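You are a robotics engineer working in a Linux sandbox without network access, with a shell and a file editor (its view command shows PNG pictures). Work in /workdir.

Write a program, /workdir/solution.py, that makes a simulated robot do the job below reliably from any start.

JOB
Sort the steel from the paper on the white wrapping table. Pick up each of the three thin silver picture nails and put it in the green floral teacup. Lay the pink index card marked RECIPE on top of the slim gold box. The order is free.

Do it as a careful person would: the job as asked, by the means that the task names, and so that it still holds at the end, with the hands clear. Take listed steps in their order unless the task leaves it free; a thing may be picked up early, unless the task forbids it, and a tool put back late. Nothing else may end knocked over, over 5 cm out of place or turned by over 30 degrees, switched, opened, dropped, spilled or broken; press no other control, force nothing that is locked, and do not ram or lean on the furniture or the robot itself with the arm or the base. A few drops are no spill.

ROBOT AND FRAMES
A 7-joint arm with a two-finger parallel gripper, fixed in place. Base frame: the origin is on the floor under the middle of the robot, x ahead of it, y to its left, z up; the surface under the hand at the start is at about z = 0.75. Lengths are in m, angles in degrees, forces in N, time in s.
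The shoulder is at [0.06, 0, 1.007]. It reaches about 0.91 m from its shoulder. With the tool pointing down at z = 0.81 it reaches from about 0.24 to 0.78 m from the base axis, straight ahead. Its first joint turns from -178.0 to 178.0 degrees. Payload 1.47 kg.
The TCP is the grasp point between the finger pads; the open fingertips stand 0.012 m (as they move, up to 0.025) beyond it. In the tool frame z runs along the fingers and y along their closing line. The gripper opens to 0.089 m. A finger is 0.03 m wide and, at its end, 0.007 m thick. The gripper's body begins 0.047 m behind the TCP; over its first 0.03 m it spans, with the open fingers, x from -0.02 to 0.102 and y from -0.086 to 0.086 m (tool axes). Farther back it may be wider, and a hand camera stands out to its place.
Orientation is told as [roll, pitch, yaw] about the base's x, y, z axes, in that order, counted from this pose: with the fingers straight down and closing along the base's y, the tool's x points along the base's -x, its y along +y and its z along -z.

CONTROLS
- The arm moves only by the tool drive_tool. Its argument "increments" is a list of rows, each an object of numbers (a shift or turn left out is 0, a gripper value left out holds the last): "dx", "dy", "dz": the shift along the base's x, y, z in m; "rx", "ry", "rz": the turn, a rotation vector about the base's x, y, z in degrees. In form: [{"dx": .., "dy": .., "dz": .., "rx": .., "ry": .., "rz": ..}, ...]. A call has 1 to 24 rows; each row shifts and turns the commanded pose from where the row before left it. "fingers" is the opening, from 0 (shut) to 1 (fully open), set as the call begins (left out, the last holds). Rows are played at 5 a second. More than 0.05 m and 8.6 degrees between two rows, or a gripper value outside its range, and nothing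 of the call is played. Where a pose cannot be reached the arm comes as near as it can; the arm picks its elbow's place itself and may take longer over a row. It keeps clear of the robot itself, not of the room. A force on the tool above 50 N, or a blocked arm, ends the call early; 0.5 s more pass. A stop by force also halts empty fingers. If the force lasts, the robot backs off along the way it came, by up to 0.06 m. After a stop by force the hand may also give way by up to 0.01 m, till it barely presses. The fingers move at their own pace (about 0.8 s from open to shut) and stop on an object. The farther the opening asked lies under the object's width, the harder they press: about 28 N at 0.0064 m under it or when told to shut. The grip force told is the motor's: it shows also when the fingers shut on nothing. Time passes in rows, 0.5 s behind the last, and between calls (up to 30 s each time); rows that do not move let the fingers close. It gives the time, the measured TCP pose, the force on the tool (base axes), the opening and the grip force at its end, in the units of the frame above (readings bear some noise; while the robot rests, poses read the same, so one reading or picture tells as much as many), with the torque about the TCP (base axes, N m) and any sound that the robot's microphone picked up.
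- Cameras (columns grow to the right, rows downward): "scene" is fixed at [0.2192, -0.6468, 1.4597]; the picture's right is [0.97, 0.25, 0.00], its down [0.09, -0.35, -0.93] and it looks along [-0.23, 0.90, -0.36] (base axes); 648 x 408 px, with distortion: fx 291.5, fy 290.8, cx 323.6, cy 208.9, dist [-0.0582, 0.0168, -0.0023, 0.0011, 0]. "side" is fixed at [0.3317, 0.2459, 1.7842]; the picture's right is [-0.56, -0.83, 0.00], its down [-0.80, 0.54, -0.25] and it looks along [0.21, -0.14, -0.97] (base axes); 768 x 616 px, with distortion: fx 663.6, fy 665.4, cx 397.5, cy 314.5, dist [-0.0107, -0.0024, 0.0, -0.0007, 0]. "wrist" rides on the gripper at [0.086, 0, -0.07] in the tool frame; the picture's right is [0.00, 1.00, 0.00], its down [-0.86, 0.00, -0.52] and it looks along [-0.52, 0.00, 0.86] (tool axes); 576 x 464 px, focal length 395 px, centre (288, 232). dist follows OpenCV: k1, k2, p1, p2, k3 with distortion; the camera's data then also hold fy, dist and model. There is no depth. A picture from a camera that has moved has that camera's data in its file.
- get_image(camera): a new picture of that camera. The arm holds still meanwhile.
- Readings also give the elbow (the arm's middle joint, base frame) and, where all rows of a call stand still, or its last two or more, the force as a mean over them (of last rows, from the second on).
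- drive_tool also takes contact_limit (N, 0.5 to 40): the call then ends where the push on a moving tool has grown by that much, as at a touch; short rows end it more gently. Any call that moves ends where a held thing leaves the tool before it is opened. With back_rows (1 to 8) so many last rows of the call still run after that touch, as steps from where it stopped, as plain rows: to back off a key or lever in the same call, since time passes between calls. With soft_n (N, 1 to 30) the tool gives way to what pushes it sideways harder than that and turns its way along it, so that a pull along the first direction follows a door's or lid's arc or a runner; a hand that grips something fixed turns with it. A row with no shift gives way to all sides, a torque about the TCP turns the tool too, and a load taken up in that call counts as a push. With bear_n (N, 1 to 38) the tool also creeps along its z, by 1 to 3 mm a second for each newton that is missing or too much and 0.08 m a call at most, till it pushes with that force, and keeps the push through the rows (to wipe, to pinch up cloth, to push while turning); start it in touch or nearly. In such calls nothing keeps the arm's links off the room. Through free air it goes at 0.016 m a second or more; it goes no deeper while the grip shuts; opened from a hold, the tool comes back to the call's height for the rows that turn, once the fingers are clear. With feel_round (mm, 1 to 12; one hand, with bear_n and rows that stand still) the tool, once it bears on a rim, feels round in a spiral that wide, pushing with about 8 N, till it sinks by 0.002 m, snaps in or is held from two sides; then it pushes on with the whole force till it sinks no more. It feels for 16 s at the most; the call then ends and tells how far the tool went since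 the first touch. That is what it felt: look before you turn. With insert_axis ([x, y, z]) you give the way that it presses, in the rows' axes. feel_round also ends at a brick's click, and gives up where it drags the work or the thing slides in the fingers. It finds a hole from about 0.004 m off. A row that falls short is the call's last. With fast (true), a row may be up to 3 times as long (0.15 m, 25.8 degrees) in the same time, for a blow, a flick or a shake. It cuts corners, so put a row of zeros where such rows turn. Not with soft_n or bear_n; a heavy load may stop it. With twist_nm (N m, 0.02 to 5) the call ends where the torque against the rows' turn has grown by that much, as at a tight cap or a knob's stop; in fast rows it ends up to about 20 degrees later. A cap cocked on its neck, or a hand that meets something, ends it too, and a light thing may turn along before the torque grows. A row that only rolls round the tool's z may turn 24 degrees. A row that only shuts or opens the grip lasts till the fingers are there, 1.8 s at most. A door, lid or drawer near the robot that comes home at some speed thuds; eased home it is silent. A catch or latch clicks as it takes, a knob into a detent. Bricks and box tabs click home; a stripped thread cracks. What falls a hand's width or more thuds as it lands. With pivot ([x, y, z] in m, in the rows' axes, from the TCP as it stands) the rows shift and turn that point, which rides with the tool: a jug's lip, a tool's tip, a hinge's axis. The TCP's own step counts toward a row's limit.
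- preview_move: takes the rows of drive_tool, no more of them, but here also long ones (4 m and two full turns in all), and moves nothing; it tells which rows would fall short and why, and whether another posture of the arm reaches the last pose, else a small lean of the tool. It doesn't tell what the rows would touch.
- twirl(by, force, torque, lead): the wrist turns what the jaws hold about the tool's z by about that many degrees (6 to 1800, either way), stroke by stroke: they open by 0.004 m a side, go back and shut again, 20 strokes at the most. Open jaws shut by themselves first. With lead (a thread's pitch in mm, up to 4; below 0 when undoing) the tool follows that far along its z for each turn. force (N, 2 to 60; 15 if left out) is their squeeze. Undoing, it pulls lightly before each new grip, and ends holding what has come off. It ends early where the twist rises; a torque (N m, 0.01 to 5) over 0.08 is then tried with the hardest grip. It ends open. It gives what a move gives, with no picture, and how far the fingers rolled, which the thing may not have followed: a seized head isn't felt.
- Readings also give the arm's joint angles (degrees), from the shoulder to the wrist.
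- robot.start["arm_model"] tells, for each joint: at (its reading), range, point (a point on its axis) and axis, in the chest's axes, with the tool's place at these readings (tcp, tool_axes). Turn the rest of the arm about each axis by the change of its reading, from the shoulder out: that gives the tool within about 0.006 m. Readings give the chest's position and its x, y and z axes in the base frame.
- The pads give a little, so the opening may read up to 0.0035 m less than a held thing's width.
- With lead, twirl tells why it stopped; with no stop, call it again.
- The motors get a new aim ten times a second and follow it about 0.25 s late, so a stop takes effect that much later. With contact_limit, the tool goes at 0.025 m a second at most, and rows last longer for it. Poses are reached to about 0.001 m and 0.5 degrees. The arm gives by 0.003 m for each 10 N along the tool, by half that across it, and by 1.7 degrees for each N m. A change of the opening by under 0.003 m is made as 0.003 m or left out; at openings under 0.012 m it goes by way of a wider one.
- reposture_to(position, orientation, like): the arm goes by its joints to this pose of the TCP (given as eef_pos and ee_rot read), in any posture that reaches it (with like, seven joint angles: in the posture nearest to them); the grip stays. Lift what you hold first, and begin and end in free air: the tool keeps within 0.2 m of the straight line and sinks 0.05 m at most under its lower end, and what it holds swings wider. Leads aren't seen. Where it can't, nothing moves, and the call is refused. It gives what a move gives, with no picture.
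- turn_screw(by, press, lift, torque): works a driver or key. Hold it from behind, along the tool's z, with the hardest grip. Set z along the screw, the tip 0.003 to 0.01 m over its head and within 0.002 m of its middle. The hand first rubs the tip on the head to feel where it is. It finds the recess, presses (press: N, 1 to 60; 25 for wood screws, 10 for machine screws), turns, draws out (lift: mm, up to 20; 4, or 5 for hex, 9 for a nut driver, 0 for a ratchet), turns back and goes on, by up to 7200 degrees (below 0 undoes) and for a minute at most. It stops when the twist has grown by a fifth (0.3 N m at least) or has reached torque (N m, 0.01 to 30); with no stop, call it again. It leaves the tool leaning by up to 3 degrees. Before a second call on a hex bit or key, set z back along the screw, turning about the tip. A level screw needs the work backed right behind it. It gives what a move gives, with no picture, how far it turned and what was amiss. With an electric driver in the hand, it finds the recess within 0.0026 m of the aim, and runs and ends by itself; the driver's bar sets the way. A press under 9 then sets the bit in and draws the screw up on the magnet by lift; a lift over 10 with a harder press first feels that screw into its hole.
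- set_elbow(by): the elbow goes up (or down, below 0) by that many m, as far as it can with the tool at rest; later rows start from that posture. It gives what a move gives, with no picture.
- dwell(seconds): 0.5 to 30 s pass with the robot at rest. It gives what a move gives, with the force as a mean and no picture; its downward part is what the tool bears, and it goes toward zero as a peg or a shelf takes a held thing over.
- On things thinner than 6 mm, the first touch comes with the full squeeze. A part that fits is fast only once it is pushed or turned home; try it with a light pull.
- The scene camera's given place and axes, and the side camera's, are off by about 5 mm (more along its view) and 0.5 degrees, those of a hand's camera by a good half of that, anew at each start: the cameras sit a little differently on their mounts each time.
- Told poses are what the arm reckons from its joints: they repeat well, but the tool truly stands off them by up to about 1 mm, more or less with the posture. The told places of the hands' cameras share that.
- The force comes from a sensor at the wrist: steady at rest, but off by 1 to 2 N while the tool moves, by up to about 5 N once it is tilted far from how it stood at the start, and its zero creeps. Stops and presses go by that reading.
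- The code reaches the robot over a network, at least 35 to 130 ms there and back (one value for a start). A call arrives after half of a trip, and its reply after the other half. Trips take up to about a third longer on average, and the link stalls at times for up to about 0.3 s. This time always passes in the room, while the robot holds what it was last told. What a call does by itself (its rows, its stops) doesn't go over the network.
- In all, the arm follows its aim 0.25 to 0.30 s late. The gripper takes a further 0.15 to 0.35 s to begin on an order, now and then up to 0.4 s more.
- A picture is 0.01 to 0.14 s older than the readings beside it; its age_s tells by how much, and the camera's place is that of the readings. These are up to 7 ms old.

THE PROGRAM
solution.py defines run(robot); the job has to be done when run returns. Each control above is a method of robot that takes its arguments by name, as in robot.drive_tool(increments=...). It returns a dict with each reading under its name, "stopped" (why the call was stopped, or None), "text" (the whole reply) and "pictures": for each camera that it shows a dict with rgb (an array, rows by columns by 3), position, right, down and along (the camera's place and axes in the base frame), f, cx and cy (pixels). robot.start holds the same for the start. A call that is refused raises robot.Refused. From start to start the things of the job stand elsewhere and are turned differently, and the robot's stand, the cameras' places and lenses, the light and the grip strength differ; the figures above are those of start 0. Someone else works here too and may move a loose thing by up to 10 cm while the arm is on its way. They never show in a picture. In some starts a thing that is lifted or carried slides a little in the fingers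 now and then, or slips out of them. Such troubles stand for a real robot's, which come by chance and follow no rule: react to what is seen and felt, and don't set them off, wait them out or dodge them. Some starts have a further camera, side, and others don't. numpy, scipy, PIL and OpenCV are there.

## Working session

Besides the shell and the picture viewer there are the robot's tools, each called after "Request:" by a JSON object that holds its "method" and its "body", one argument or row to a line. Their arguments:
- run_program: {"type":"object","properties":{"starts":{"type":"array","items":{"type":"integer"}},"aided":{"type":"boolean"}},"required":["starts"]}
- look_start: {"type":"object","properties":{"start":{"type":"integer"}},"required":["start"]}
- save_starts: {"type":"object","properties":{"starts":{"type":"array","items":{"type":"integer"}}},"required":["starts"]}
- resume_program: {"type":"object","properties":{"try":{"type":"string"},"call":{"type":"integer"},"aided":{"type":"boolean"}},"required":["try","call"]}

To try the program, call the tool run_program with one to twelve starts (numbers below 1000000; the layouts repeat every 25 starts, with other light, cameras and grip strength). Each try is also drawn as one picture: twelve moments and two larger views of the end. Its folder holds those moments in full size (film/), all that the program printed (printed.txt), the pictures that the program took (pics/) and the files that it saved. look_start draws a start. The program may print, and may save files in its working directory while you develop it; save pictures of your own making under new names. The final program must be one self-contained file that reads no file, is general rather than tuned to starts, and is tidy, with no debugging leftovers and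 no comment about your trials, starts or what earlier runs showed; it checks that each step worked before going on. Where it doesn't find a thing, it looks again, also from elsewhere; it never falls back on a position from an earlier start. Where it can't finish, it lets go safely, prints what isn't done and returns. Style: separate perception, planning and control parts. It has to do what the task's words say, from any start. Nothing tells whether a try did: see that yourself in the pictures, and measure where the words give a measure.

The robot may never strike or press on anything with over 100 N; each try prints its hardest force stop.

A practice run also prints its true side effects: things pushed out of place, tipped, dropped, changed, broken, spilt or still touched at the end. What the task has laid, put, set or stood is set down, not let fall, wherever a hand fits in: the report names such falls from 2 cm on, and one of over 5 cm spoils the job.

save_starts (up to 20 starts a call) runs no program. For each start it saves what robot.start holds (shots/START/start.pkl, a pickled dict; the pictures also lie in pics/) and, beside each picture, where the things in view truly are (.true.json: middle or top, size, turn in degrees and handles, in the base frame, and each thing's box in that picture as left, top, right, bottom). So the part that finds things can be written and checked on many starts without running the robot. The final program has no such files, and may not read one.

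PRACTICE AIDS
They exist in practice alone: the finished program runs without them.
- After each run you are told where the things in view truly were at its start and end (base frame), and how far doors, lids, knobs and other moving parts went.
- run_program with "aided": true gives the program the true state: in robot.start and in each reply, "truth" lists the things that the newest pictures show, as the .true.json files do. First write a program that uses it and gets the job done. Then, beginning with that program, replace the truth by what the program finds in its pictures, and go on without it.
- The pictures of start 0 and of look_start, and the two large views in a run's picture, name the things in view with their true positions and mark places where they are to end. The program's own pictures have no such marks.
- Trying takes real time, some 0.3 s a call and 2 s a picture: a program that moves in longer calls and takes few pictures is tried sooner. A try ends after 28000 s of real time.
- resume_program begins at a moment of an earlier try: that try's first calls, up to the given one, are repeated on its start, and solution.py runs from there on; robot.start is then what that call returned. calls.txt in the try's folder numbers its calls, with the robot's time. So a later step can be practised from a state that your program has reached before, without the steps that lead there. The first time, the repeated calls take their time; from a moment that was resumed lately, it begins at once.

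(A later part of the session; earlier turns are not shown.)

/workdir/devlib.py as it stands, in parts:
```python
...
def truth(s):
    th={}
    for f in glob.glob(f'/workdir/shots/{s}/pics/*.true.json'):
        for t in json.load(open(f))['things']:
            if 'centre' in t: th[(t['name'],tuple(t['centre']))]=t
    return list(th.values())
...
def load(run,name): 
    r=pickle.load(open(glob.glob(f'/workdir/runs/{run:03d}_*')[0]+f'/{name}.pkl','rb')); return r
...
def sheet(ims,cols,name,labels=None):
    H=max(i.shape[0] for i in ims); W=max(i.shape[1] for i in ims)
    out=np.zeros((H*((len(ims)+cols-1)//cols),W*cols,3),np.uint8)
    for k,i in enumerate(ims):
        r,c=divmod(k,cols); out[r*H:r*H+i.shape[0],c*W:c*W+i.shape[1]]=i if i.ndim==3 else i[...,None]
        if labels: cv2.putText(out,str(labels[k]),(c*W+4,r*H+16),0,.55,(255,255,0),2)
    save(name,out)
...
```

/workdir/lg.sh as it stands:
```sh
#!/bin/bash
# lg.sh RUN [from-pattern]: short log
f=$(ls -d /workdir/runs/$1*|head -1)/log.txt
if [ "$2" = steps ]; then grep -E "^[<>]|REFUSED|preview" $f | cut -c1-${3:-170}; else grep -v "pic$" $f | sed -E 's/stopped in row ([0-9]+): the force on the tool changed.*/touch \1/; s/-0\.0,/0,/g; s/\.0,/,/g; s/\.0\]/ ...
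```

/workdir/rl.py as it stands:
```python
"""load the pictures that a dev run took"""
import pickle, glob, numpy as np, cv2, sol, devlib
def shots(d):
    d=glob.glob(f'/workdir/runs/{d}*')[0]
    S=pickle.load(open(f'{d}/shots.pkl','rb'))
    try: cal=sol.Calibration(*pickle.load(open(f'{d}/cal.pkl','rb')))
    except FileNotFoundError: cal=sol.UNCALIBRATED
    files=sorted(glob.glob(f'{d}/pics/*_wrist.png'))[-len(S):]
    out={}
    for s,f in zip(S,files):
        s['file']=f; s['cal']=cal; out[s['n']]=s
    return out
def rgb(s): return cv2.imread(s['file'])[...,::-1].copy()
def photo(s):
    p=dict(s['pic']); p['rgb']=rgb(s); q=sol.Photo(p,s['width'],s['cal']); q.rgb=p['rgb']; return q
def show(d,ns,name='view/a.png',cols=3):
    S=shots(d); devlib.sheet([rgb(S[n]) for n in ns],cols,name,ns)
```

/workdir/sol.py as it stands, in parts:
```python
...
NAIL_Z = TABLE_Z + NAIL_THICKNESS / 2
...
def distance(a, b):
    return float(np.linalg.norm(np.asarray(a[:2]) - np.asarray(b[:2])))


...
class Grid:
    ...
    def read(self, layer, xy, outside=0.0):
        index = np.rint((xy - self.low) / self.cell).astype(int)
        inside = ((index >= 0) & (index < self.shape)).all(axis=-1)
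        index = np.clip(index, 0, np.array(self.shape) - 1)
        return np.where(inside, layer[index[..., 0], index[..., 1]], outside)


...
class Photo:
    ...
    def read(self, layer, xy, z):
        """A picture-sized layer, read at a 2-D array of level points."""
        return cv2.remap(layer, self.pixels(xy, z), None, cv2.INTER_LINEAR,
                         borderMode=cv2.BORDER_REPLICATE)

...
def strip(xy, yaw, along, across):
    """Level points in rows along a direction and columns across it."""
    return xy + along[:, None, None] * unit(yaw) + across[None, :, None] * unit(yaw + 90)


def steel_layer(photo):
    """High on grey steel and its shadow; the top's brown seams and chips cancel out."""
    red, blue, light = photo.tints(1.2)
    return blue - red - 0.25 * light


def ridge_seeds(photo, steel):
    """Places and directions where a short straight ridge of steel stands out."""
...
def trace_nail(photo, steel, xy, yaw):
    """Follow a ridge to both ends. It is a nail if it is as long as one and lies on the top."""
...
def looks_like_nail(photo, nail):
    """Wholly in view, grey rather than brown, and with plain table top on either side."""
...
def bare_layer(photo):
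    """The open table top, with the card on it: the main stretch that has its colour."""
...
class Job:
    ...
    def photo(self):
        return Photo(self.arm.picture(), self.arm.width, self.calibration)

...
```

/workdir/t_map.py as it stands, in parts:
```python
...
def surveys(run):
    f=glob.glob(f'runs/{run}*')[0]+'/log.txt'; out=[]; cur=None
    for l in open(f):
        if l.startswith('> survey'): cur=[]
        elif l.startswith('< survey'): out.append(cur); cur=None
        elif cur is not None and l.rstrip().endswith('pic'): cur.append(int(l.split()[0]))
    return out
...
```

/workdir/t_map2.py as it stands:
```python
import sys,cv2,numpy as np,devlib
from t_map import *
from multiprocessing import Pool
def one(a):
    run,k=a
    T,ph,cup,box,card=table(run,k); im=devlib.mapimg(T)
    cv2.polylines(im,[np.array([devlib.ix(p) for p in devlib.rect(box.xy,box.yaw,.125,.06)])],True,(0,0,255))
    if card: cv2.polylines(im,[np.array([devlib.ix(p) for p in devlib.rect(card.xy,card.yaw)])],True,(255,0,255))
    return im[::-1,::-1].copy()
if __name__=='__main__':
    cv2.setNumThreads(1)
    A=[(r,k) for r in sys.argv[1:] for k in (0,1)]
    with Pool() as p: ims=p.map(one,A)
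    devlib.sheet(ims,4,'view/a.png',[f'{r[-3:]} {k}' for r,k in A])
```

```bash
cd /workdir; python3 t_map2.py 016_start143 016_start140; cp view/a.png view/b.png; python3 -c "
import rl,t_map,devlib,cv2
S=rl.shots('016_start143'); ns=t_map.surveys('016_start143')[0]
F=sorted(__import__('glob').glob('runs/016_start143/film/*'))
ims=[rl.rgb(S[n]) for n in ns]+[cv2.imread('view/b.png')[:263*1,:876,::-1][:,:576]]
devlib.sheet(ims,3,'view/a.png',ns+['map'])
print(F)
"; ./lg.sh 016_start143 steps 200 | grep -E "box|survey" | head -30
```

```text
['runs/016_start143/film/00_0s.png', 'runs/016_start143/film/01_42s.png', 'runs/016_start143/film/02_93s.png', 'runs/016_start143/film/03_141s.png', 'runs/016_start143/film/04_205s.png', 'runs/016_start143/film/05_325s.png', 'runs/016_start143/film/06_458s.png', 'runs/016_start143/film/07_700s.png', 'runs/016_start143/film/08_822s.png', 'runs/016_start143/film/09_972s.png', 'runs/016_start143/film/10_1195s.png', 'runs/016_start143/film/11_1359s.png']
> survey []
< survey {'cup': ([0.495, -0.284], 20.0, 0.078, 0.059), 'box': ([0.748, -0.311], -52.4, 0.125, 0.869), 'card': ([0.288, -0.231], -72.1, 0.127, 0.968), 'edge': ([0.183, 0.446], -0.0, 0.316, 182.0), 'na
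> survey []
< survey {'cup': ([0.493, -0.282], None, 0.078, 0.053), 'box': ([0.746, -0.31], -54.6, 0.125, 0.862), 'card': ([0.288, -0.231], -72.1, 0.127, 0.967), 'edge': ([0.185, 0.438], -0.0, 0.276, 139.0), 'nai
> lower_onto_box []
< lower_onto_box RAISED Setback('the hand was stopped')
> lower_onto_box []
> box_in_place []
< box_in_place (True, ([0.746, -0.31], -54.6, 0.125, 0.862))
< lower_onto_box ([0.746, -0.31], -54.6, 0.125, 0.862)
> survey []
< survey {'cup': ([0.492, -0.282], None, 0.078, 0.031), 'box': ([0.748, -0.312], -53.8, 0.125, 0.743), 'card': ([0.747, -0.215], 65.9, 0.127, 0.948), 'edge': ([0.185, 0.448], -0.0, 0.36, 236.0), 'nail
> lower_onto_box []
> box_in_place []
< box_in_place (True, ([0.748, -0.312], -53.8, 0.125, 0.743))
< lower_onto_box ([0.748, -0.312], -53.8, 0.125, 0.743)
> survey []
< survey {'cup': ([0.495, -0.285], 20.0, 0.078, 0.059), 'box': ([0.74, -0.319], -29.9, 0.125, 0.639), 'card': ([0.757, -0.222], 81.6, 0.127, 0.948), 'edge': ([0.183, 0.445], -0.0, 0.312, 177.0), 'nail
> lower_onto_box []
> box_in_place []
< box_in_place (False, ([0.7, -0.252], -27.2, 0.125, 0.691))
> box_in_place []
< box_in_place (True, ([0.7, -0.252], -27.2, 0.125, 0.691))
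< lower_onto_box ([0.7, -0.252], -27.2, 0.125, 0.691)
> survey []
< survey {'cup': ([0.493, -0.282], None, 0.078, 0.053), 'box': ([0.702, -0.254], -25.5, 0.125, 0.72), 'card': ([0.654, -0.178], 61.1, 0.127, 0.931), 'edge': ([0.183, 0.439], -0.0, 0.278, 140.0), 'nail
> lower_onto_box []
> box_in_place []
< box_in_place (False, ([0.736, -0.224], -46.8, 0.125, 0.924))
> box_in_place []
```

View /workdir/view/a.png

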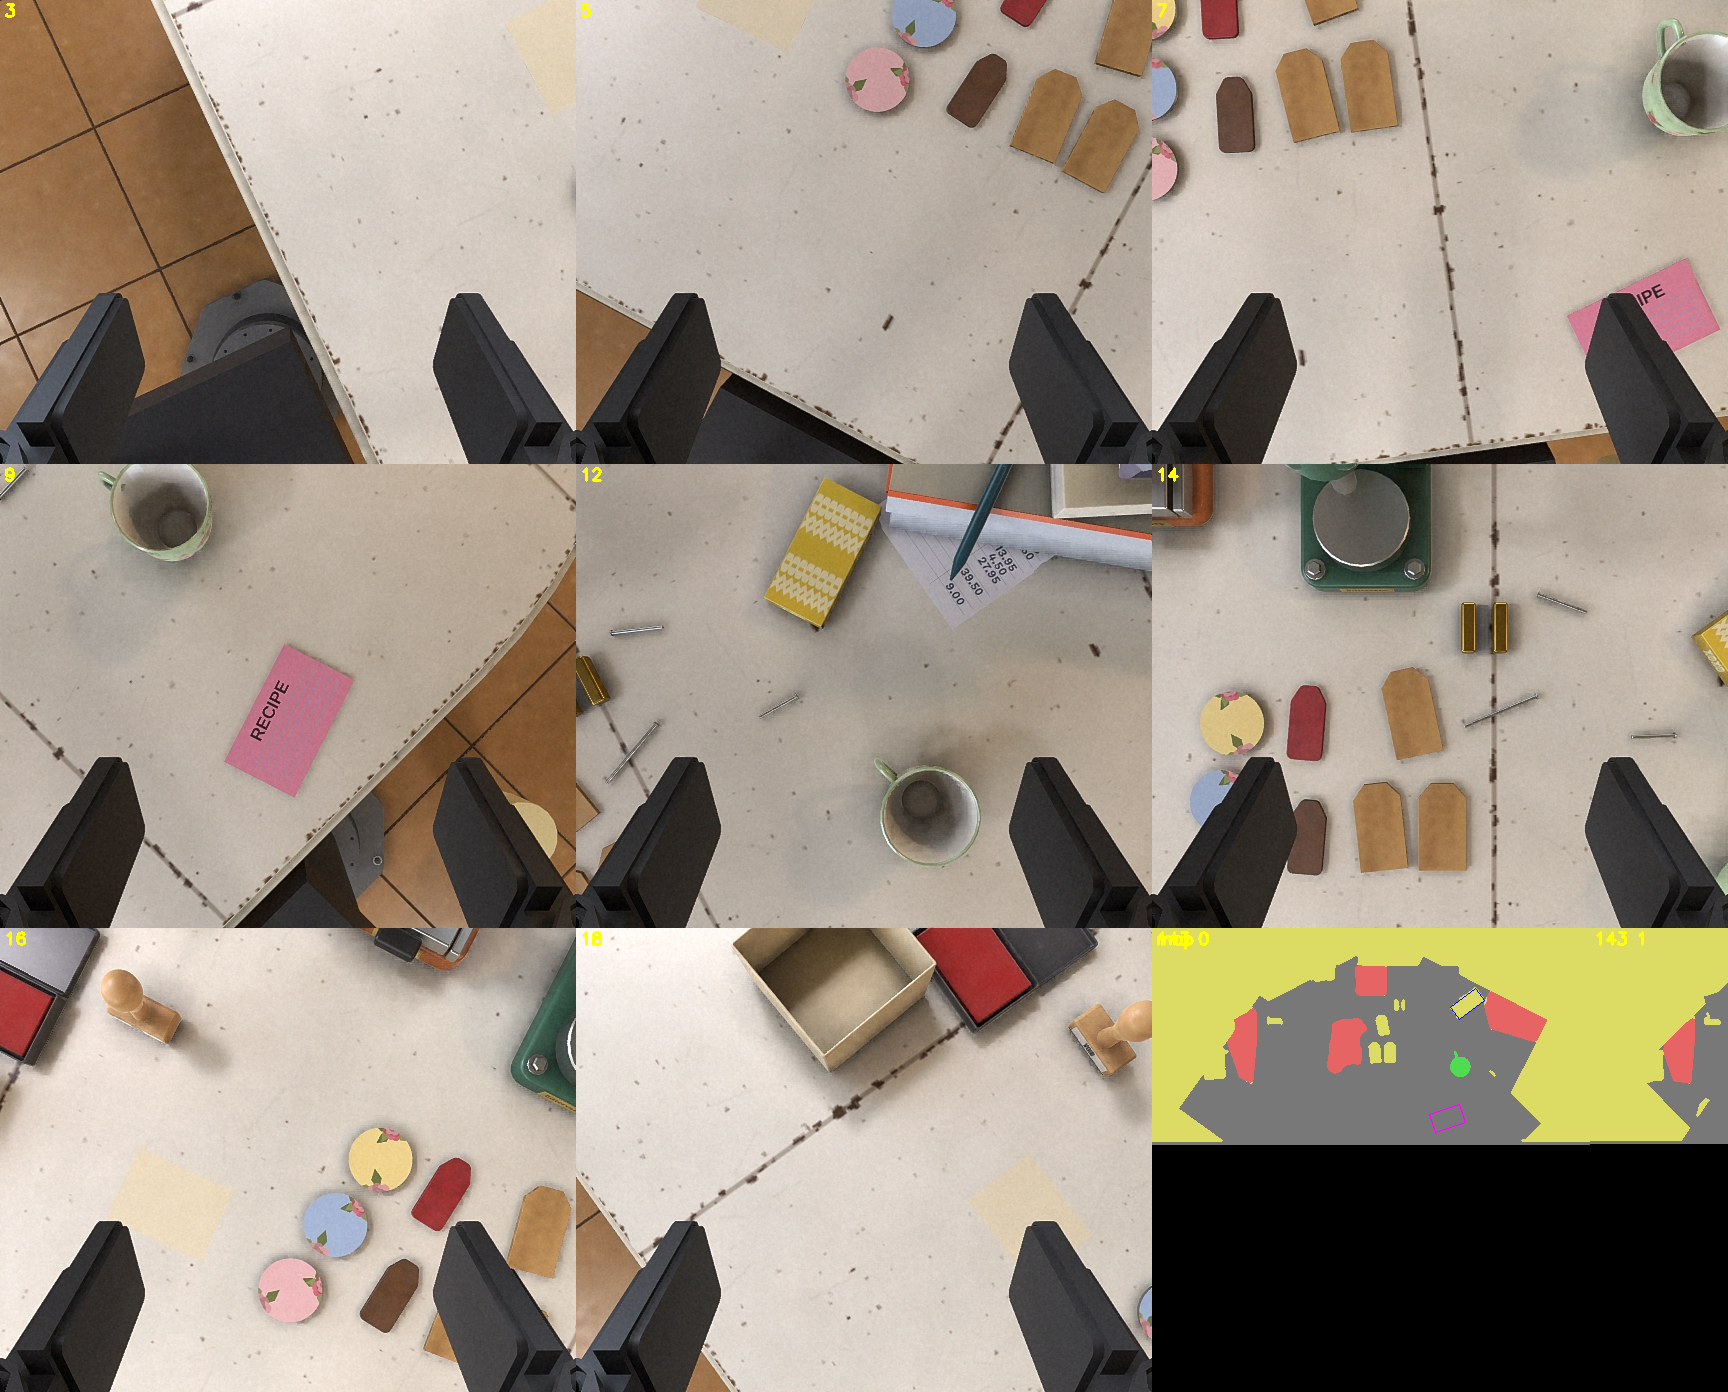

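View /workdir/runs/016_start143/film.png

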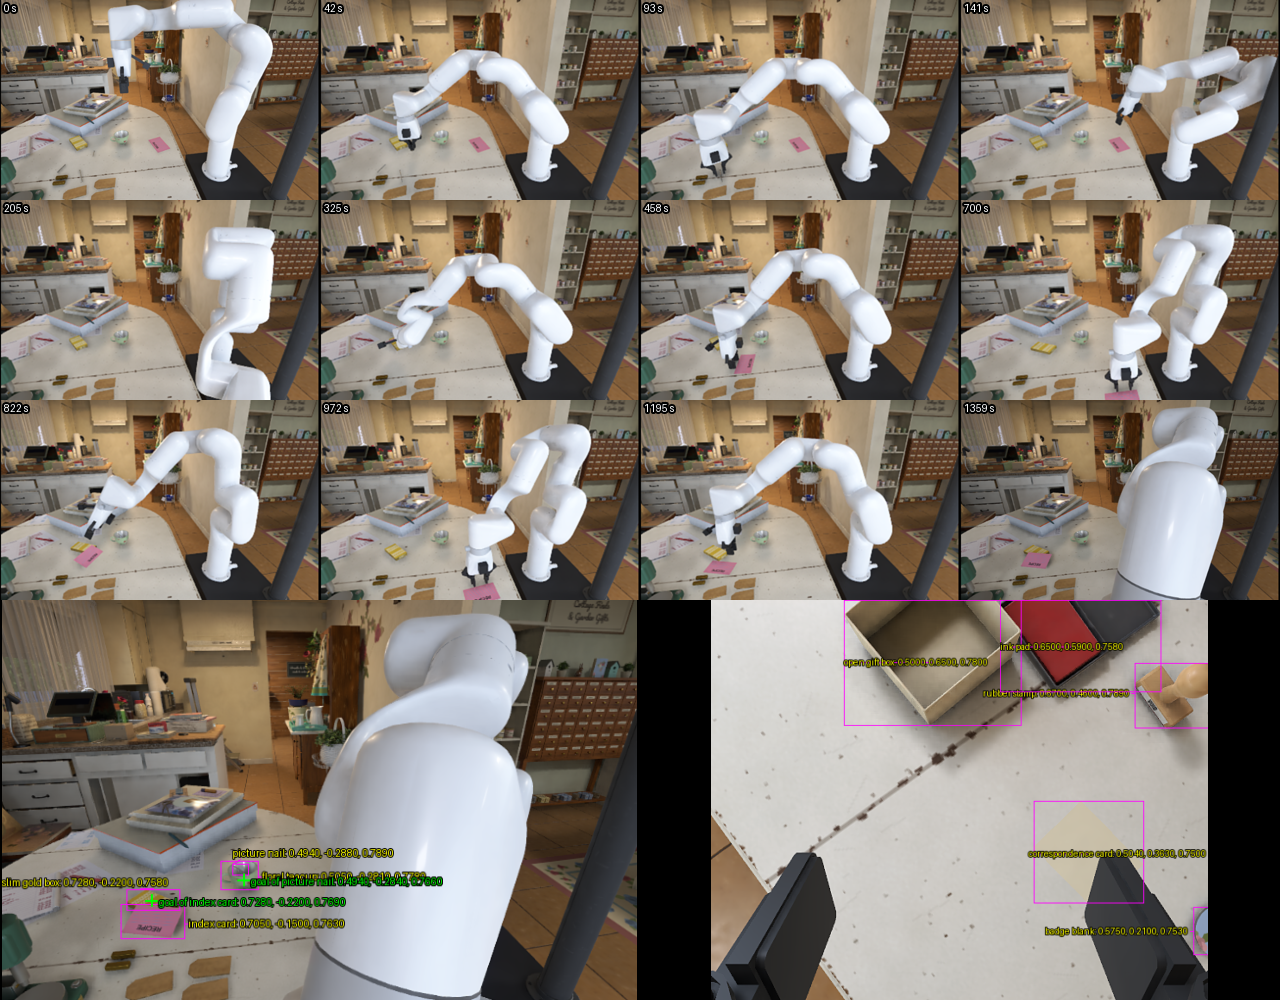

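```bash
cd /workdir; ./lg.sh 016_start143 400 | awk '/> lower_onto_box/{n++} n==2' | head -24 | sed -E "s/\('nail', [^)]*\),? ?//g" | cut -c1-220; python3 -c "
import rl
S=rl.shots('016_start143'); print([n for n in S if 160<n<230])"; grep -n "" runs/016_start143/printed.txt | head
```

```text
> lower_onto_box []
176    t315 24  [0.6028, 0.3627, 0.9078] [78, 0, -114] F [-0.2, 1.7, -1.1] w 0.0023 q [50, 38, 3, 99, -92, 73, 45]  
177    t320 24  [0.7551, -0.1085, 0.9238] [66, 0, -138] F [0.1, 0.4, -0.1] w 0.0023 q [10, 32, -12, 98, -92, 39, 34]  
178    t323 8  [0.7109, -0.2484, 0.868] [62, 0, -145] F [0.2, 1.1, 0.4] w 0.0023 q [0, 36, -17, 100, -99, 30, 42]  
> box_in_place []
       T [('acup', [0.505, -0.281, 0.778], 18, 0), ('card', [0.738, -0.222, 0.87], 68, 27), (' box', [0.745, -0.307, 0.758], -54, 0), ('lets', [0.74, -0.055, 0.756], 180, 0), ('lets', [0.74, -0.025, 0.756], 180, 0), ('oi
< box_in_place (True, ([0.746, -0.31], -54.6, 0.125, 0.862))
180    t325 8 {'contact_limit': 2.0} [0.7112, -0.2485, 0.8284] [62, 0, -144] F [0.5, 0.8, 0.2] w 0.0023 q [0, 41, -17, 98, -104, 30, 48]  
181    t327 1 {'fingers': 0.3} [0.7112, -0.2485, 0.8284] [62, 0, -144] F [0.6, 0.5, 0.3] w 0.0269 q [0, 41, -17, 98, -104, 30, 48]  
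182    t328 1 {'fingers': 0.6} [0.7112, -0.2485, 0.8284] [62, 0, -144] F [0.1, 0.7, 0] w 0.0526 q [0, 41, -17, 98, -104, 30, 48]  
183    t330 1 {'fingers': 1.0} [0.7112, -0.2485, 0.8284] [62, 0, -144] F [0.1, 0.7, 0.2] w 0.0889 q [0, 41, -17, 98, -104, 30, 48]  
184    t332 5  [0.6876, -0.2168, 0.8268] [62, 0, -145] F [-0.2, 0.3, 0] w 0.0889 q [3, 37, -16, 106, -105, 33, 52]  
< lower_onto_box ([0.746, -0.31], -54.6, 0.125, 0.862)
> check_card []
> look_for ['card']
185    t336 15  [0.6954, -0.2854, 0.9163] [0, 31, 156] F [-0.7, 0.7, -0.4] w 0.0889 q [-35, 29, 12, 99, -13, 21, 9]  
       T [('acup', [0.505, -0.281, 0.778], 18, 0), ('card', [0.745, -0.211, 0.761], 64, 11), (' box', [0.745, -0.307, 0.758], -54, 0), ('oice', [0.71, -0.475, 0.75], None, None), ('lets', [0.74, -0.055, 0.756], 180, 0), 
187    t337 4  [0.6818, -0.1927, 1.0242] [0, 31, 163] F [-0.7, 0.8, -0.9] w 0.0889 q [-34, 14, 18, 103, -8, 33, 5]  
< look_for (([0.493, -0.282], None, 0.078, 0.053), ([0.746, -0.215], 64.3, 0.127, 0.948))
> survey []
189    t343 24  [0.1648, 0.3082, 0.989] [0, 31, -109] F [-0.5, 0.6, -1.5] w 0.0889 q [41, -63, 30, 165, 43, 48, -31]  
190    t344 1  [0.1415, 0.3009, 0.9877] [0, 31, -105] F [-0.2, 0.4, -1.5] w 0.0889 q [44, -68, 29, 167, 43, 51, -32]  
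191    t346 reposture_to  [0.1415, 0.3003, 0.9872] [0, 31, -105] F [-0.5, 0.2, -1.6] w 0.0889 q [74, -61, 0, 170, 1, 40, -1]  
193    t348 5  [0.3065, 0.1925, 0.9862] [0, 31, -142] F [-1, 0.6, -1] w 0.0889 q [43, -60, -6, 169, -8, 40, 5]  
[167, 169, 179, 186, 188, 192, 194, 196, 198, 201, 203, 205, 208, 210, 217, 224]
1:Setback: the hand was stopped
2:Setback: the card does not lie on the box
3:Setback: the card does not lie on the box
4:Setback: the card does not lie on the box
5:Setback: the fingers did not land on the bare table
6:Setback: the fingers did not land on the bare table
7:Setback: the fingers did not land on the bare table
8:Setback: the fingers did not land on the bare table
9:Setback: the card does not lie on the box
10:Setback: the card does not lie on the box
```

```bash
cd /workdir; python3 - <<'EOF'
import rl,glob,json
S=rl.shots('016_start143'); seen={}
for n,s in S.items():
    for t in s['truth'] or []:
        key=(t['name'],) if 'gift card' in t['name'] or 'corr' in t['name'] else (t['name'],tuple(round(v,1) for v in t.get('centre',t.get('top',[0]))))
        if key not in seen and not any(w in t['name'] for w in ('nail','index','gold')):
            seen[key]=1; print(n,{k:v for k,v in t.items() if k not in ('box','tilt','in_picture')})
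EOF
python3 - <<'EOF'
import glob,json
names={}
for f in glob.glob('/workdir/shots/*/pics/*.true.json'):
    for t in json.load(open(f))['things']: names.setdefault(t['name'],(f,t))
print(sorted(names))
for k in names:
    if 'gift card' in k or 'press' in k or 'emboss' in k: print(names[k])
EOF
```

```text
3 {'name': 'floral teacup', 'centre': [0.505, -0.281, 0.778], 'size': [0.108, 0.08, 0.056], 'yaw': 18.0, 'foot_top_z': [0.75, 0.806], 'handles': [[0.552, -0.265, 0.786]]}
3 {'name': 'badge blank', 'centre': [0.5, 0.22, 0.753], 'size': [0.058, 0.057, 0.006], 'yaw': 180.0, 'foot_top_z': [0.75, 0.756]}
3 {'name': 'correspondence card', 'centre': [0.52, 0.36, 0.75], 'corners': [[0.484, 0.309, 0.75], [0.559, 0.311, 0.75], [0.556, 0.411, 0.75], [0.481, 0.408, 0.75]], 'top_z': 0.75, 'own_corners': [[0.481, 0.408, 0.75], [0.484, 0.309, 0.75], [0.559, 0.311, 0.75], [0.556, 0.411, 0.75]], 'lies_open': 1.0}
5 {'name': 'leather key fob', 'centre': [0.54, 0.13, 0.752], 'size': [0.034, 0.072, 0.004], 'yaw': -95.0, 'foot_top_z': [0.75, 0.754]}
5 {'name': 'wooden gift tag', 'centre': [0.55, 0.06, 0.752], 'size': [0.046, 0.084, 0.004], 'yaw': -84.0, 'foot_top_z': [0.75, 0.754]}
5 {'name': 'badge blank', 'centre': [0.575, 0.21, 0.753], 'size': [0.058, 0.057, 0.006], 'yaw': -150.0, 'foot_top_z': [0.75, 0.756]}
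5 {'name': 'wooden gift tag', 'centre': [0.55, 0.0, 0.752], 'size': [0.046, 0.084, 0.004], 'yaw': -90.0, 'foot_top_z': [0.75, 0.754]}
5 {'name': 'leather key fob', 'centre': [0.65, 0.13, 0.752], 'size': [0.034, 0.072, 0.004], 'yaw': -95.0, 'foot_top_z': [0.75, 0.754]}
5 {'name': 'badge blank', 'centre': [0.65, 0.2, 0.753], 'size': [0.058, 0.057, 0.006], 'yaw': -120.0, 'foot_top_z': [0.75, 0.756]}
5 {'name': 'wooden gift tag', 'centre': [0.66, 0.03, 0.752], 'size': [0.046, 0.084, 0.004], 'yaw': -78.0, 'foot_top_z': [0.75, 0.754]}
12 {'name': 'ballpoint pen', 'centre': [0.7, -0.434, 0.833], 'size': [0.136, 0.01, 0.011], 'yaw': -52.0, 'foot_top_z': [0.827, 0.839]}
12 {'name': 'invoice', 'centre': [0.71, -0.475, 0.75], 'corners': [[0.654, -0.584, 0.75], [0.793, -0.565, 0.75], [0.765, -0.367, 0.75], [0.627, -0.386, 0.75]], 'top_z': 0.751, 'own_corners': [[0.765, -0.367, 0.75], [0.627, -0.386, 0.75], [0.654, -0.584, 0.75], [0.793, -0.565, 0.75]], 'lies_open': 1.0}
12 {'name': 'sleeve of brass eyelets', 'centre': [0.74, -0.055, 0.756], 'size': [0.048, 0.014, 0.012], 'yaw': 180.0, 'foot_top_z': [0.75, 0.762]}
12 {'name': 'pack of paper napkins', 'centre': [0.712, -0.601, 0.889], 'size': [0.16, 0.19, 0.022], 'yaw': -115.0, 'foot_top_z': [0.877, 0.902]}
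12 {'name': 'sleeve of brass eyelets', 'centre': [0.74, -0.025, 0.756], 'size': [0.048, 0.014, 0.012], 'yaw': 180.0, 'foot_top_z': [0.75, 0.762]}
12 {'name': 'eyelet press ram', 'centre': [0.83, 0.07, 0.922], 'moves': 'slides', 'axis': [0.0, 0.0, -1.0], 'now': -0.0, 'shut_open': [0.0, 0.042]}
12 {'name': 'eyelet press lever', 'centre': [0.853, 0.07, 1.086], 'handles': [[0.839, 0.07, 1.153]], 'moves': 'turns', 'axis': [0.0, -1.0, 0.0], 'pivot': [0.875, 0.07, 0.977], 'now': -0.0, 'shut_open': [0.0, 62.0]}
16 {'name': 'badge press lever', 'centre': [0.879, 0.244, 1.043], 'handles': [[0.864, 0.244, 1.117]], 'moves': 'turns', 'axis': [0.0, -1.0, 0.0], 'pivot': [0.902, 0.28, 0.931], 'now': -0.0, 'shut_open': [0.0, 62.0]}
16 {'name': 'rubber stamp', 'centre': [0.67, 0.46, 0.789], 'size': [0.062, 0.032, 0.078], 'yaw': -90.0, 'foot_top_z': [0.75, 0.828], 'handles': [[0.67, 0.46, 0.811]]}
16 {'name': 'badge press ram', 'centre': [0.88, 0.28, 0.875], 'moves': 'slides', 'axis': [0.0, 0.0, -1.0], 'now': -0.0, 'shut_open': [0.0, 0.042]}
18 {'name': 'open gift box', 'centre': [0.5, 0.65, 0.78], 'size': [0.12, 0.12, 0.06], 'yaw': -176.0, 'foot_top_z': [0.75, 0.81]}
18 {'name': 'ink pad', 'centre': [0.65, 0.59, 0.758], 'size': [0.11, 0.144, 0.016], 'yaw': -90.0, 'foot_top_z': [0.75, 0.766]}
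87 {'name': 'small gift box lid', 'centre': [0.72, -0.688, 0.872], 'size': [0.315, 0.225, 0.012], 'yaw': -112.0, 'foot_top_z': [0.865, 0.879]}
87 {'name': 'medium gift box lid', 'centre': [0.712, -0.685, 0.849], 'size': [0.36, 0.27, 0.015], 'yaw': -114.0, 'foot_top_z': [0.84, 0.858]}
87 {'name': 'small gift box', 'centre': [0.72, -0.688, 0.866], 'size': [0.306, 0.216, 0.018], 'yaw': -112.0, 'foot_top_z': [0.855, 0.876]}
87 {'name': 'medium gift box', 'centre': [0.712, -0.685, 0.841], 'size': [0.351, 0.261, 0.024], 'yaw': -114.0, 'foot_top_z': [0.828, 0.855]}
87 {'name': 'large gift box lid', 'centre': [0.745, -0.665, 0.812], 'size': [0.472, 0.358, 0.035], 'yaw': -126.0, 'foot_top_z': [0.793, 0.831]}
87 {'name': 'glue blister card', 'centre': [0.645, -0.752, 0.886], 'size': [0.075, 0.115, 0.017], 'yaw': -116.0, 'foot_top_z': [0.877, 0.895]}
179 {'name': 'ballpoint pen', 'centre': [0.96, -0.37, 0.756], 'size': [0.136, 0.01, 0.011], 'yaw': -20.0, 'foot_top_z': [0.75, 0.761]}
179 {'name': 'ledger page', 'centre': [1.045, -0.33, 0.75], 'corners': [[1.038, -0.507, 0.75], [1.217, -0.293, 0.75], [1.052, -0.154, 0.75], [0.872, -0.368, 0.75]], 'top_z': 0.751, 'own_corners': [[0.872, -0.368, 0.75], [1.038, -0.507, 0.75], [1.217, -0.293, 0.75], [1.052, -0.154, 0.75]], 'lies_open': 1.0}
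['badge blank', 'ballpoint pen', 'eyelet press lever', 'floral teacup', 'glue blister card', 'index card', 'invoice', 'large gift box lid', 'leather key fob', 'medium gift box', 'medium gift box lid', 'pack of paper napkins', 'picture nail', 'slim gold box', 'small gift box', 'small gift box lid', 'wooden gift tag']
('/workdir/shots/21/pics/000_wrist.true.json', {'name': 'eyelet press lever', 'centre': [0.853, 0.47, 1.086], 'handles': [[0.839, 0.47, 1.153]], 'moves': 'turns', 'axis': [0.0, -1.0, 0.0], 'pivot': [0.875, 0.47, 0.977], 'now': -0.0, 'shut_open': [0.0, 62.0]})
```

Request:
{"method": "look_start", "body": {
  "start": 143
}}

```text
time: 0.0
eef_pos: [0.4416, -0.138, 1.1218]
ee_rot: [0.0, 0.0, 0.0]
force: [0.0, 0.0, 0.0]
torque: [0.0, 0.0, 0.0]
gripper_width: 0.0889
grasp_force: 0.2
joint angles: [-43.8, -14.2, 20.2, 105.3, 4.9, 88.0, 155.7]
elbow: [0.0548, 0.0299, 1.3031]
chest position: [0.0, -0.0, 1.007]
chest axes: [[1.0, -0.0004, 0.0], [0.0004, 1.0, 0.0], [0.0, 0.0, 1.0]]
pictures: runs/017_start143/pics/000_scene.png, runs/017_start143/pics/000_wrist.png, runs/017_start143/pics/000_side.png
```

View /workdir/runs/017_start143/pics/000_side.png

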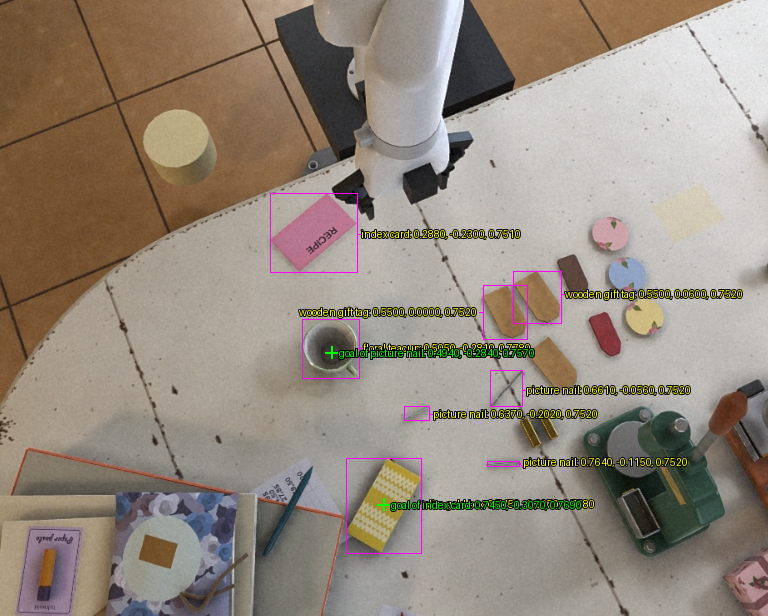

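```bash
cd /workdir; ./lg.sh 016_start143 400 | grep -B7 "did not land" | sed -E "s/\('nail', [^)]*\),? ?//g" | cut -c1-200 | head -50; python3 - <<'EOF'
import rl
S=rl.shots('016_start143'); last=None
for n,s in S.items():
    for t in s['truth'] or []:
        if 'corr' in t['name'] and t['corners']!=last: last=t['corners']; print(n,t['centre'],t['top_z'],t['lies_open'])
import devlib
print([(s,[t['centre'][:2] for t in devlib.truth(s) if 'gold' in t['name']]) for s in range(25)])
EOF
```

```text
437    t822 15  [0.6002, -0.1615, 0.916] [0, 31, 164] F [-0.8, 0.7, 0.3] w 0.0889 q [5, 7, -21, 131, 10, 11, -8]  
       T [('acup', [0.505, -0.281, 0.778], 18, 0), ('card', [0.652, -0.176, 0.762], 62, 20), (' box', [0.699, -0.252, 0.758], -25, 0), (' tag', [0.55, 0, 0.752], -90, 0), ('lets', [0.74, -0.055, 0.756
< look_for (([0.493, -0.282], None, 0.078, 0.053), ([0.654, -0.179], 61.5, 0.127, 0.936))
> dock_card []
> push [[61.467, 0.064, -4.5, 0.036]]
440    t827 14 {'fingers': 0.5} [0.6139, -0.255, 0.8043] [0, 0, -119] F [0.2, -0.6, 0.9] w 0.0445 q [-15, 38, -12, 92, 10, 50, -92]  
441    t829 8 {'contact_limit': 3.0} [0.6141, -0.2551, 0.7896] [1, 0, -119] F [-0.2, -0.3, 0.8] w 0.0445 q [-15, 39, -12, 93, 10, 49, -92] touch 5
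< push RAISED Setback('the fingers did not land on the bare table')
--
451    t847 reposture_to  [0.5541, -0.1369, 0.9156] [0, 31, 164] F [-1.2, -0.1, -0.2] w 0.0889 q [-14, -2, -2, 142, 1, 9, 0]  
       T [('acup', [0.505, -0.281, 0.778], 18, 0), ('card', [0.645, -0.171, 0.761], 60, 17), (' box', [0.698, -0.25, 0.758], -24, 0), (' tag', [0.55, 0, 0.752], -90, 0), (' tag', [0.66, 0.03, 0.752], 
453    t849 3  [0.5879, -0.156, 1.0262] [0, 31, 164] F [-1, 0.3, -0.6] w 0.0889 q [-14, -6, -2, 126, 0, 29, 0]  
< look_for (([0.493, -0.282], None, 0.078, 0.053), ([0.647, -0.173], 60.3, 0.127, 0.953))
> push [[60.266, 0.064, 4.5, 0.03]]
456    t854 14 {'fingers': 0.5} [0.6044, -0.2471, 0.8028] [0, 0, -120] F [-0.7, -0.7, 0.5] w 0.0449 q [-21, 35, -4, 96, 3, 49, -87]  
457    t855 7 {'contact_limit': 3.0} [0.604, -0.2466, 0.7897] [0, 0, -120] F [-0.7, -0.4, 0.8] w 0.0449 q [-21, 36, -4, 96, 3, 47, -87] touch 5
< push RAISED Setback('the fingers did not land on the bare table')
--
466    t874 5 {'fingers': 1.0} [0.5473, -0.1324, 0.9162] [0, 31, 165] F [-1, 0.6, -0.4] w 0.0889 q [-3, -4, -12, 144, -3, 8, 2]  
       T [('acup', [0.505, -0.281, 0.778], 18, 0), ('card', [0.638, -0.167, 0.76], 60, 16), (' box', [0.697, -0.248, 0.758], -22, 0), (' tag', [0.55, 0, 0.752], -90, 0), (' tag', [0.55, 0.06, 0.752], 
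468    t875 3  [0.5798, -0.1519, 1.0256] [0, 31, 164] F [-1, -0.3, 0] w 0.0889 q [-4, -7, -12, 128, -3, 29, 2]  
< look_for (([0.493, -0.282], None, 0.078, 0.053), ([0.641, -0.169], 60.2, 0.127, 0.956))
> push [[60.23, 0.064, 7, 0.042]]
471    t880 13 {'fingers': 0.5} [0.5991, -0.2427, 0.8041] [0, 0, -120] F [-0.2, -0.5, 0.4] w 0.0445 q [-13, 35, -13, 98, 10, 49, -90]  
472    t882 8 {'contact_limit': 3.0} [0.5988, -0.2431, 0.7882] [0, 0, -120] F [-0.8, 0.1, -0.1] w 0.0445 q [-12, 36, -14, 98, 11, 47, -91] touch 5
< push RAISED Setback('the fingers did not land on the bare table')
--
491    t916 13 {'fingers': 1.0} [0.5982, -0.1154, 0.9154] [1, 31, 168] F [-0.8, 0.4, 0.2] w 0.0889 q [22, 5, -33, 134, 8, 10, -6]  
492    t917 reposture_to  [0.5982, -0.115, 0.9153] [1, 31, 168] F [-1.2, -0.1, -0.9] w 0.0889 q [-12, 4, -1, 135, -2, 10, 2]  
       T [('acup', [0.505, -0.281, 0.778], 18, 0), ('card', [0.643, -0.125, 0.751], 77, 0), (' box', [0.733, -0.224, 0.758], -46, 0), (' tag', [0.55, 0, 0.752], -90, 0), ('lets', [0.74, -0.055, 0.756]
< look_for (([0.493, -0.282], None, 0.078, 0.053), ([0.643, -0.126], 76.9, 0.127, 0.971))
> push [[166.911, 0.038, 2, 0.198]]
495    t920 7 {'fingers': 0.5} [0.702, -0.14, 0.8043] [0, 0, 167] F [-0.5, -0.3, 1] w 0.0441 q [-12, 47, 0, 75, 0, 58, 0]  
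496    t922 8 {'contact_limit': 3.0} [0.7012, -0.1399, 0.7895] [0, 0, 167] F [-1.5, 0, 1.1] w 0.0445 q [-12, 48, 0, 76, 0, 56, 1] touch 5
< push RAISED Setback('the fingers did not land on the bare table')
3 [0.52, 0.36, 0.75] 0.75 1.0
167 [0.504, 0.363, 0.75] 0.75 1.0
[(0, [[0.795, 0.043]]), (1, [[0.795, 0.043]]), (2, [[0.745, 0.143]]), (3, [[0.745, 0.193]]), (4, [[0.795, -0.007]]), (5, [[0.745, 0.043]]), (6, [[0.795, -0.007]]), (7, [[0.795, -0.007]]), (8, [[0.745, -0.007]]), (9, [[0.795, 0.043]]), (10, [[0.745, 0.143]]), (11, [[0.745, 0.093]]), (12, [[0.745, -0.007]]), (13, [[0.795, 0.043]]), (14, [[0.745, -0.007]]), (15, [[0.795, 0.143]]), (16, [[0.795, 0.093]]), (17, [[0.795, 0.043]]), (18, [[0.745, -0.307]]), (19, [[0.795, 0.093]]), (20, [[0.745, 0.193]]), (21, [[0.745, 0.093]]), (22, [[0.745, 0.043]]), (23, [[0.745, 0.043]]), (24, [[0.745, 0.043]])]
```

```bash
cd /workdir
./lg.sh 016_start140 400 | sed -n 14,75p | grep -vE "^ +T" | cut -c1-150; python3 -c "
import rl
S=rl.shots('016_start140'); print([n for n in S if n<90])"
```

```text
19    t31 5  [0.2618, 0.3601, 0.9158] [0, 31, -119] F [-0.3, -0.4, 0.2] w 0.0888 q [56, -22, 7, 161, 9, 10, -6]  
21    t32 2  [0.2597, 0.3567, 0.9756] [0, 31, -119] F [-0.2, -0.6, -0.1] w 0.0888 q [54, -31, 7, 157, 8, 24, -6]  
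23    t34 3  [0.2632, 0.3625, 0.8857] [0, 31, -119] F [0.1, -0.2, 0] w 0.0888 q [58, -16, 5, 163, 11, 2, -9]  
< look_for_nail RAISED Setback('a nail is no longer where it was')
> recover []
> look_for_nail [([0.29, 0.41], 12.9, 0.044, 0.077)]
25    t35 1  [0.2623, 0.3601, 0.9151] [0, 31, -119] F [0.2, -0.6, 0.1] w 0.0888 q [55, -22, 8, 161, 9, 9, -6]  
27    t36 2  [0.2605, 0.357, 0.9765] [0, 31, -119] F [0.1, -0.4, 0.2] w 0.0888 q [54, -31, 8, 156, 9, 24, -6]  
29    t37 3  [0.2627, 0.3627, 0.8853] [0, 31, -119] F [0.2, 0, 0.3] w 0.0888 q [57, -15, 6, 162, 12, 2, -9]  
< look_for_nail RAISED Setback('a nail is no longer where it was')
> recover []
> look_for_nail [([0.484, 0.376], 47.4, 0.053, 0.07)]
31    t39 5  [0.4413, 0.3384, 0.916] [0, 31, -138] F [0.2, -0.4, -0.1] w 0.0888 q [37, -3, 4, 143, 2, 9, -1]  
< look_for_nail ([0.485, 0.375], 44.9, 0.054, 0.05)
> pick_nail [([0.485, 0.375], 44.9, 0.054, 0.05)]
34    t42 7 {'fingers': 0.28} [0.4842, 0.3751, 0.8047] [0, 0, -135] F [0.1, -0.1, 0] w 0.0244 q [38, 30, 4, 105, -3, 45, -1]  
35    t44 7 {'contact_limit': 3.0} [0.4848, 0.3751, 0.7892] [0, 0, -135] F [0, 0, 0.2] w 0.0244 q [38, 31, 4, 105, -3, 43, -1] touch 5
< pick_nail RAISED Setback('the fingers did not land on the bare table')
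> recover []
36    t45 4  [0.4842, 0.3749, 0.8565] [0, 0, -135] F [0, -0.2, 0.2] w 0.0244 q [37, 25, 5, 103, -3, 52, -2]  
> look_for_nail [([0.484, 0.376], 47.4, 0.053, 0.07)]
37    t47 5 {'fingers': 1.0} [0.4415, 0.3382, 0.9152] [0, 31, -138] F [0, -0.4, 0.1] w 0.0883 q [36, -3, 6, 143, 0, 8, 0]  
< look_for_nail ([0.485, 0.375], 50.2, 0.052, 0.057)
> pick_nail [([0.485, 0.375], 50.2, 0.052, 0.057)]
40    t50 9 {'fingers': 0.19} [0.4888, 0.3787, 0.8093] [0, -20, -130] F [0.3, 0, 0.6] w 0.0168 q [39, 47, 5, 73, -6, 80, -4]  
41    t52 8 {'contact_limit': 3.0} [0.4875, 0.378, 0.7789] [0, -20, -130] F [-0.1, 0.1, 1.2] w 0.0168 q [39, 49, 5, 75, -6, 77, -4] touch 8
42    t53 1 {'fingers': 0.0} [0.4875, 0.378, 0.7789] [0, -20, -130] F [0.1, 0.2, 0.7] w 0.0041 q [39, 49, 5, 75, -6, 77, -5]  
43    t54 4  [0.4877, 0.3778, 0.8087] [0, -20, -130] F [0.2, -0.1, 0.2] w 0.0041 q [39, 46, 5, 74, -6, 80, -5]  
< pick_nail ([0.488, 0.378, 0.779, 50.154, -20, 0], 0.19, [0.005, 0, 0.027])
> lower_into_cup [([0.485, 0.375], 50.2, 0.052, 0.057)]
> look_for ['cup']
44    t57 10  [0.4464, 0.2732, 0.9161] [0, 31, -145] F [0.2, -0.3, -0.4] w 0.0041 q [31, -9, 5, 150, 3, 8, -2]  
< look_for (([0.493, 0.306], None, 0.078, 0.054), ([0.362, 0.27], -68.2, 0.127, 0.961))
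47    t59 7  [0.4933, 0.3071, 0.8585] [0, -10, -145] F [-0.1, -0.1, 0.5] w 0.0041 q [31, 26, 5, 99, -2, 65, 2]  
49    t62 12 {'contact_limit': 2.5} [0.4929, 0.3054, 0.798] [0, -10, -145] F [0.2, 0.1, 0.4] w 0.0041 q [31, 31, 5, 102, -3, 57, 2]  
51    t64 1 {'fingers': 0.16} [0.4929, 0.3055, 0.7981] [0, -10, -145] F [0, 0.1, 0.4] w 0.014 q [31, 31, 5, 102, -3, 57, 2]  
52    t65 5  [0.4933, 0.3057, 0.8587] [0, -10, -145] F [0, 0.1, 0.1] w 0.014 q [30, 26, 6, 100, -3, 65, 2]  
> look_for ['cup']
53    t67 6 {'fingers': 1.0} [0.4471, 0.2742, 0.9155] [0, 31, -144] F [0.3, -0.4, -0.1] w 0.0888 q [30, -9, 6, 150, 3, 8, -2]  
< look_for (([0.493, 0.305], 240, 0.078, 0.058), ([0.362, 0.27], -68.2, 0.127, 0.961))
> look_for_nail [([0.63, 0.134], -45.9, 0.078, 0.06)]
55    t69 5  [0.5752, 0.1214, 0.9156] [0, 31, -166] F [-0.4, -0.5, -0.2] w 0.0888 q [16, 1, -3, 139, 1, 10, -1]  
< look_for_nail ([0.623, 0.141], -44.3, 0.054, 0.073)
> pick_nail [([0.623, 0.141], -44.3, 0.054, 0.073)]
58    t74 19 {'fingers': 0.28} [0.6228, 0.1414, 0.805] [0, 0, -44] F [0.1, -0.2, 0.4] w 0.0252 q [10, 32, 5, 101, -4, 47, -119]  
59    t76 7 {'contact_limit': 3.0} [0.6227, 0.1416, 0.7754] [0, 0, -44] F [-0.2, -0.4, 0.7] w 0.0252 q [10, 35, 5, 101, -4, 44, -119] touch 7
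60    t77 1 {'fingers': 0.0} [0.6227, 0.1416, 0.7754] [0, 0, -44] F [0.2, -0.1, 0.1] w 0.0041 q [10, 35, 5, 101, -4, 44, -119]  
61    t79 4  [0.6222, 0.1414, 0.8055] [0, 0, -44] F [0.1, 0.1, 0.2] w 0.0041 q [9, 32, 6, 101, -4, 47, -119]  
< pick_nail ([0.623, 0.141, 0.775, 135.739, 0, 0], 0.28, [0, 0, 0.023])
[3, 5, 7, 9, 12, 14, 16, 18, 20, 22, 24, 26, 28, 30, 32, 38, 45, 48, 50, 54, 56, 64, 67, 71, 74, 78, 81, 85, 88]
```

```bash
cd /workdir; python3 - <<'EOF'
import rl,sol,numpy as np
from sol import *
rl.show('016_start140',[20,24,32,38,56,67])
S=rl.shots('016_start140')
for n,xy in ((20,(.29,.407)),(22,(.29,.407)),(24,(.29,.407)),(56,(.63,.131))):
    p=rl.photo(S[n]); st=steel_layer(p); b=bare_layer(p)
    for s,yaw in ridge_seeds(p,st):
        if distance(s,xy)<.04:
            t=trace_nail(p,st,s,yaw); print(n,s.round(3),yaw,p.read(b,s[None,None],NAIL_Z).item(),t,t and looks_like_nail(p,t))
            if t:
                across = np.arange(-11, 12) * 0.001
                points = strip(t.xy, t.yaw, np.linspace(-0.5, 0.5, 41) * (t.length + 0.008), across)
                colour = p.read(p.colour, points, NAIL_Z)
                shank = np.median(colour[:, 8:15], axis=(0, 1)); sides = np.median([colour[:, :4], colour[:, -4:]], axis=(1, 2))
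                print(shank.round(3),sides.round(3).tolist())
for n in (32,38): print([(t['name'],t['centre']) for t in S[n]['truth'] if 'cup' in t['name'] or 'nail' in t['name']])
EOF
```

```text
20 [0.288 0.409] 9.0 1.0 Item(xy=array([0.29018213, 0.40979248]), yaw=np.float64(12.02436429430881), length=np.float64(0.044), score=np.float32(0.06376521)) False
[4.934 4.962 5.008] [[4.741000175476074, 4.711999893188477, 4.686999797821045], [5.078999996185303, 5.0879998207092285, 5.11299991607666]]
22 [0.29  0.411] 9.0 1.0 Item(xy=array([0.29015014, 0.41060038]), yaw=np.float64(12.315278330403558), length=np.float64(0.044), score=np.float32(0.066223875)) False
[4.928 4.951 4.986] [[4.732999801635742, 4.706999778747559, 4.685999870300293], [5.057000160217285, 5.067999839782715, 5.093999862670898]]
24 [0.292 0.41 ] 9.0 1.0 Item(xy=array([0.2892961 , 0.40973593]), yaw=np.float64(12.451407033520965), length=np.float64(0.042), score=np.float32(0.07355855)) False
[4.897 4.922 4.968] [[4.690000057220459, 4.659999847412109, 4.638999938964844], [5.065999984741211, 5.077000141143799, 5.10099983215332]]
56 [0.616 0.147] 135.0 1.0 Item(xy=array([0.62256396, 0.14128982]), yaw=np.float64(-44.26077775489341), length=np.float64(0.054), score=np.float32(0.07337667)) True
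[4.898 4.914 4.916] [[5.046000003814697, 5.034999847412109, 4.998000144958496], [5.197000026702881, 5.197000026702881, 5.193999767303467]]
[('picture nail', [0.483, 0.376, 0.752]), ('floral teacup', [0.525, 0.259, 0.778]), ('picture nail', [0.29, 0.407, 0.752]), ('picture nail', [0.63, 0.131, 0.752])]
[('picture nail', [0.483, 0.376, 0.752]), ('floral teacup', [0.486, 0.295, 0.778]), ('picture nail', [0.29, 0.407, 0.752]), ('picture nail', [0.63, 0.131, 0.752])]
```

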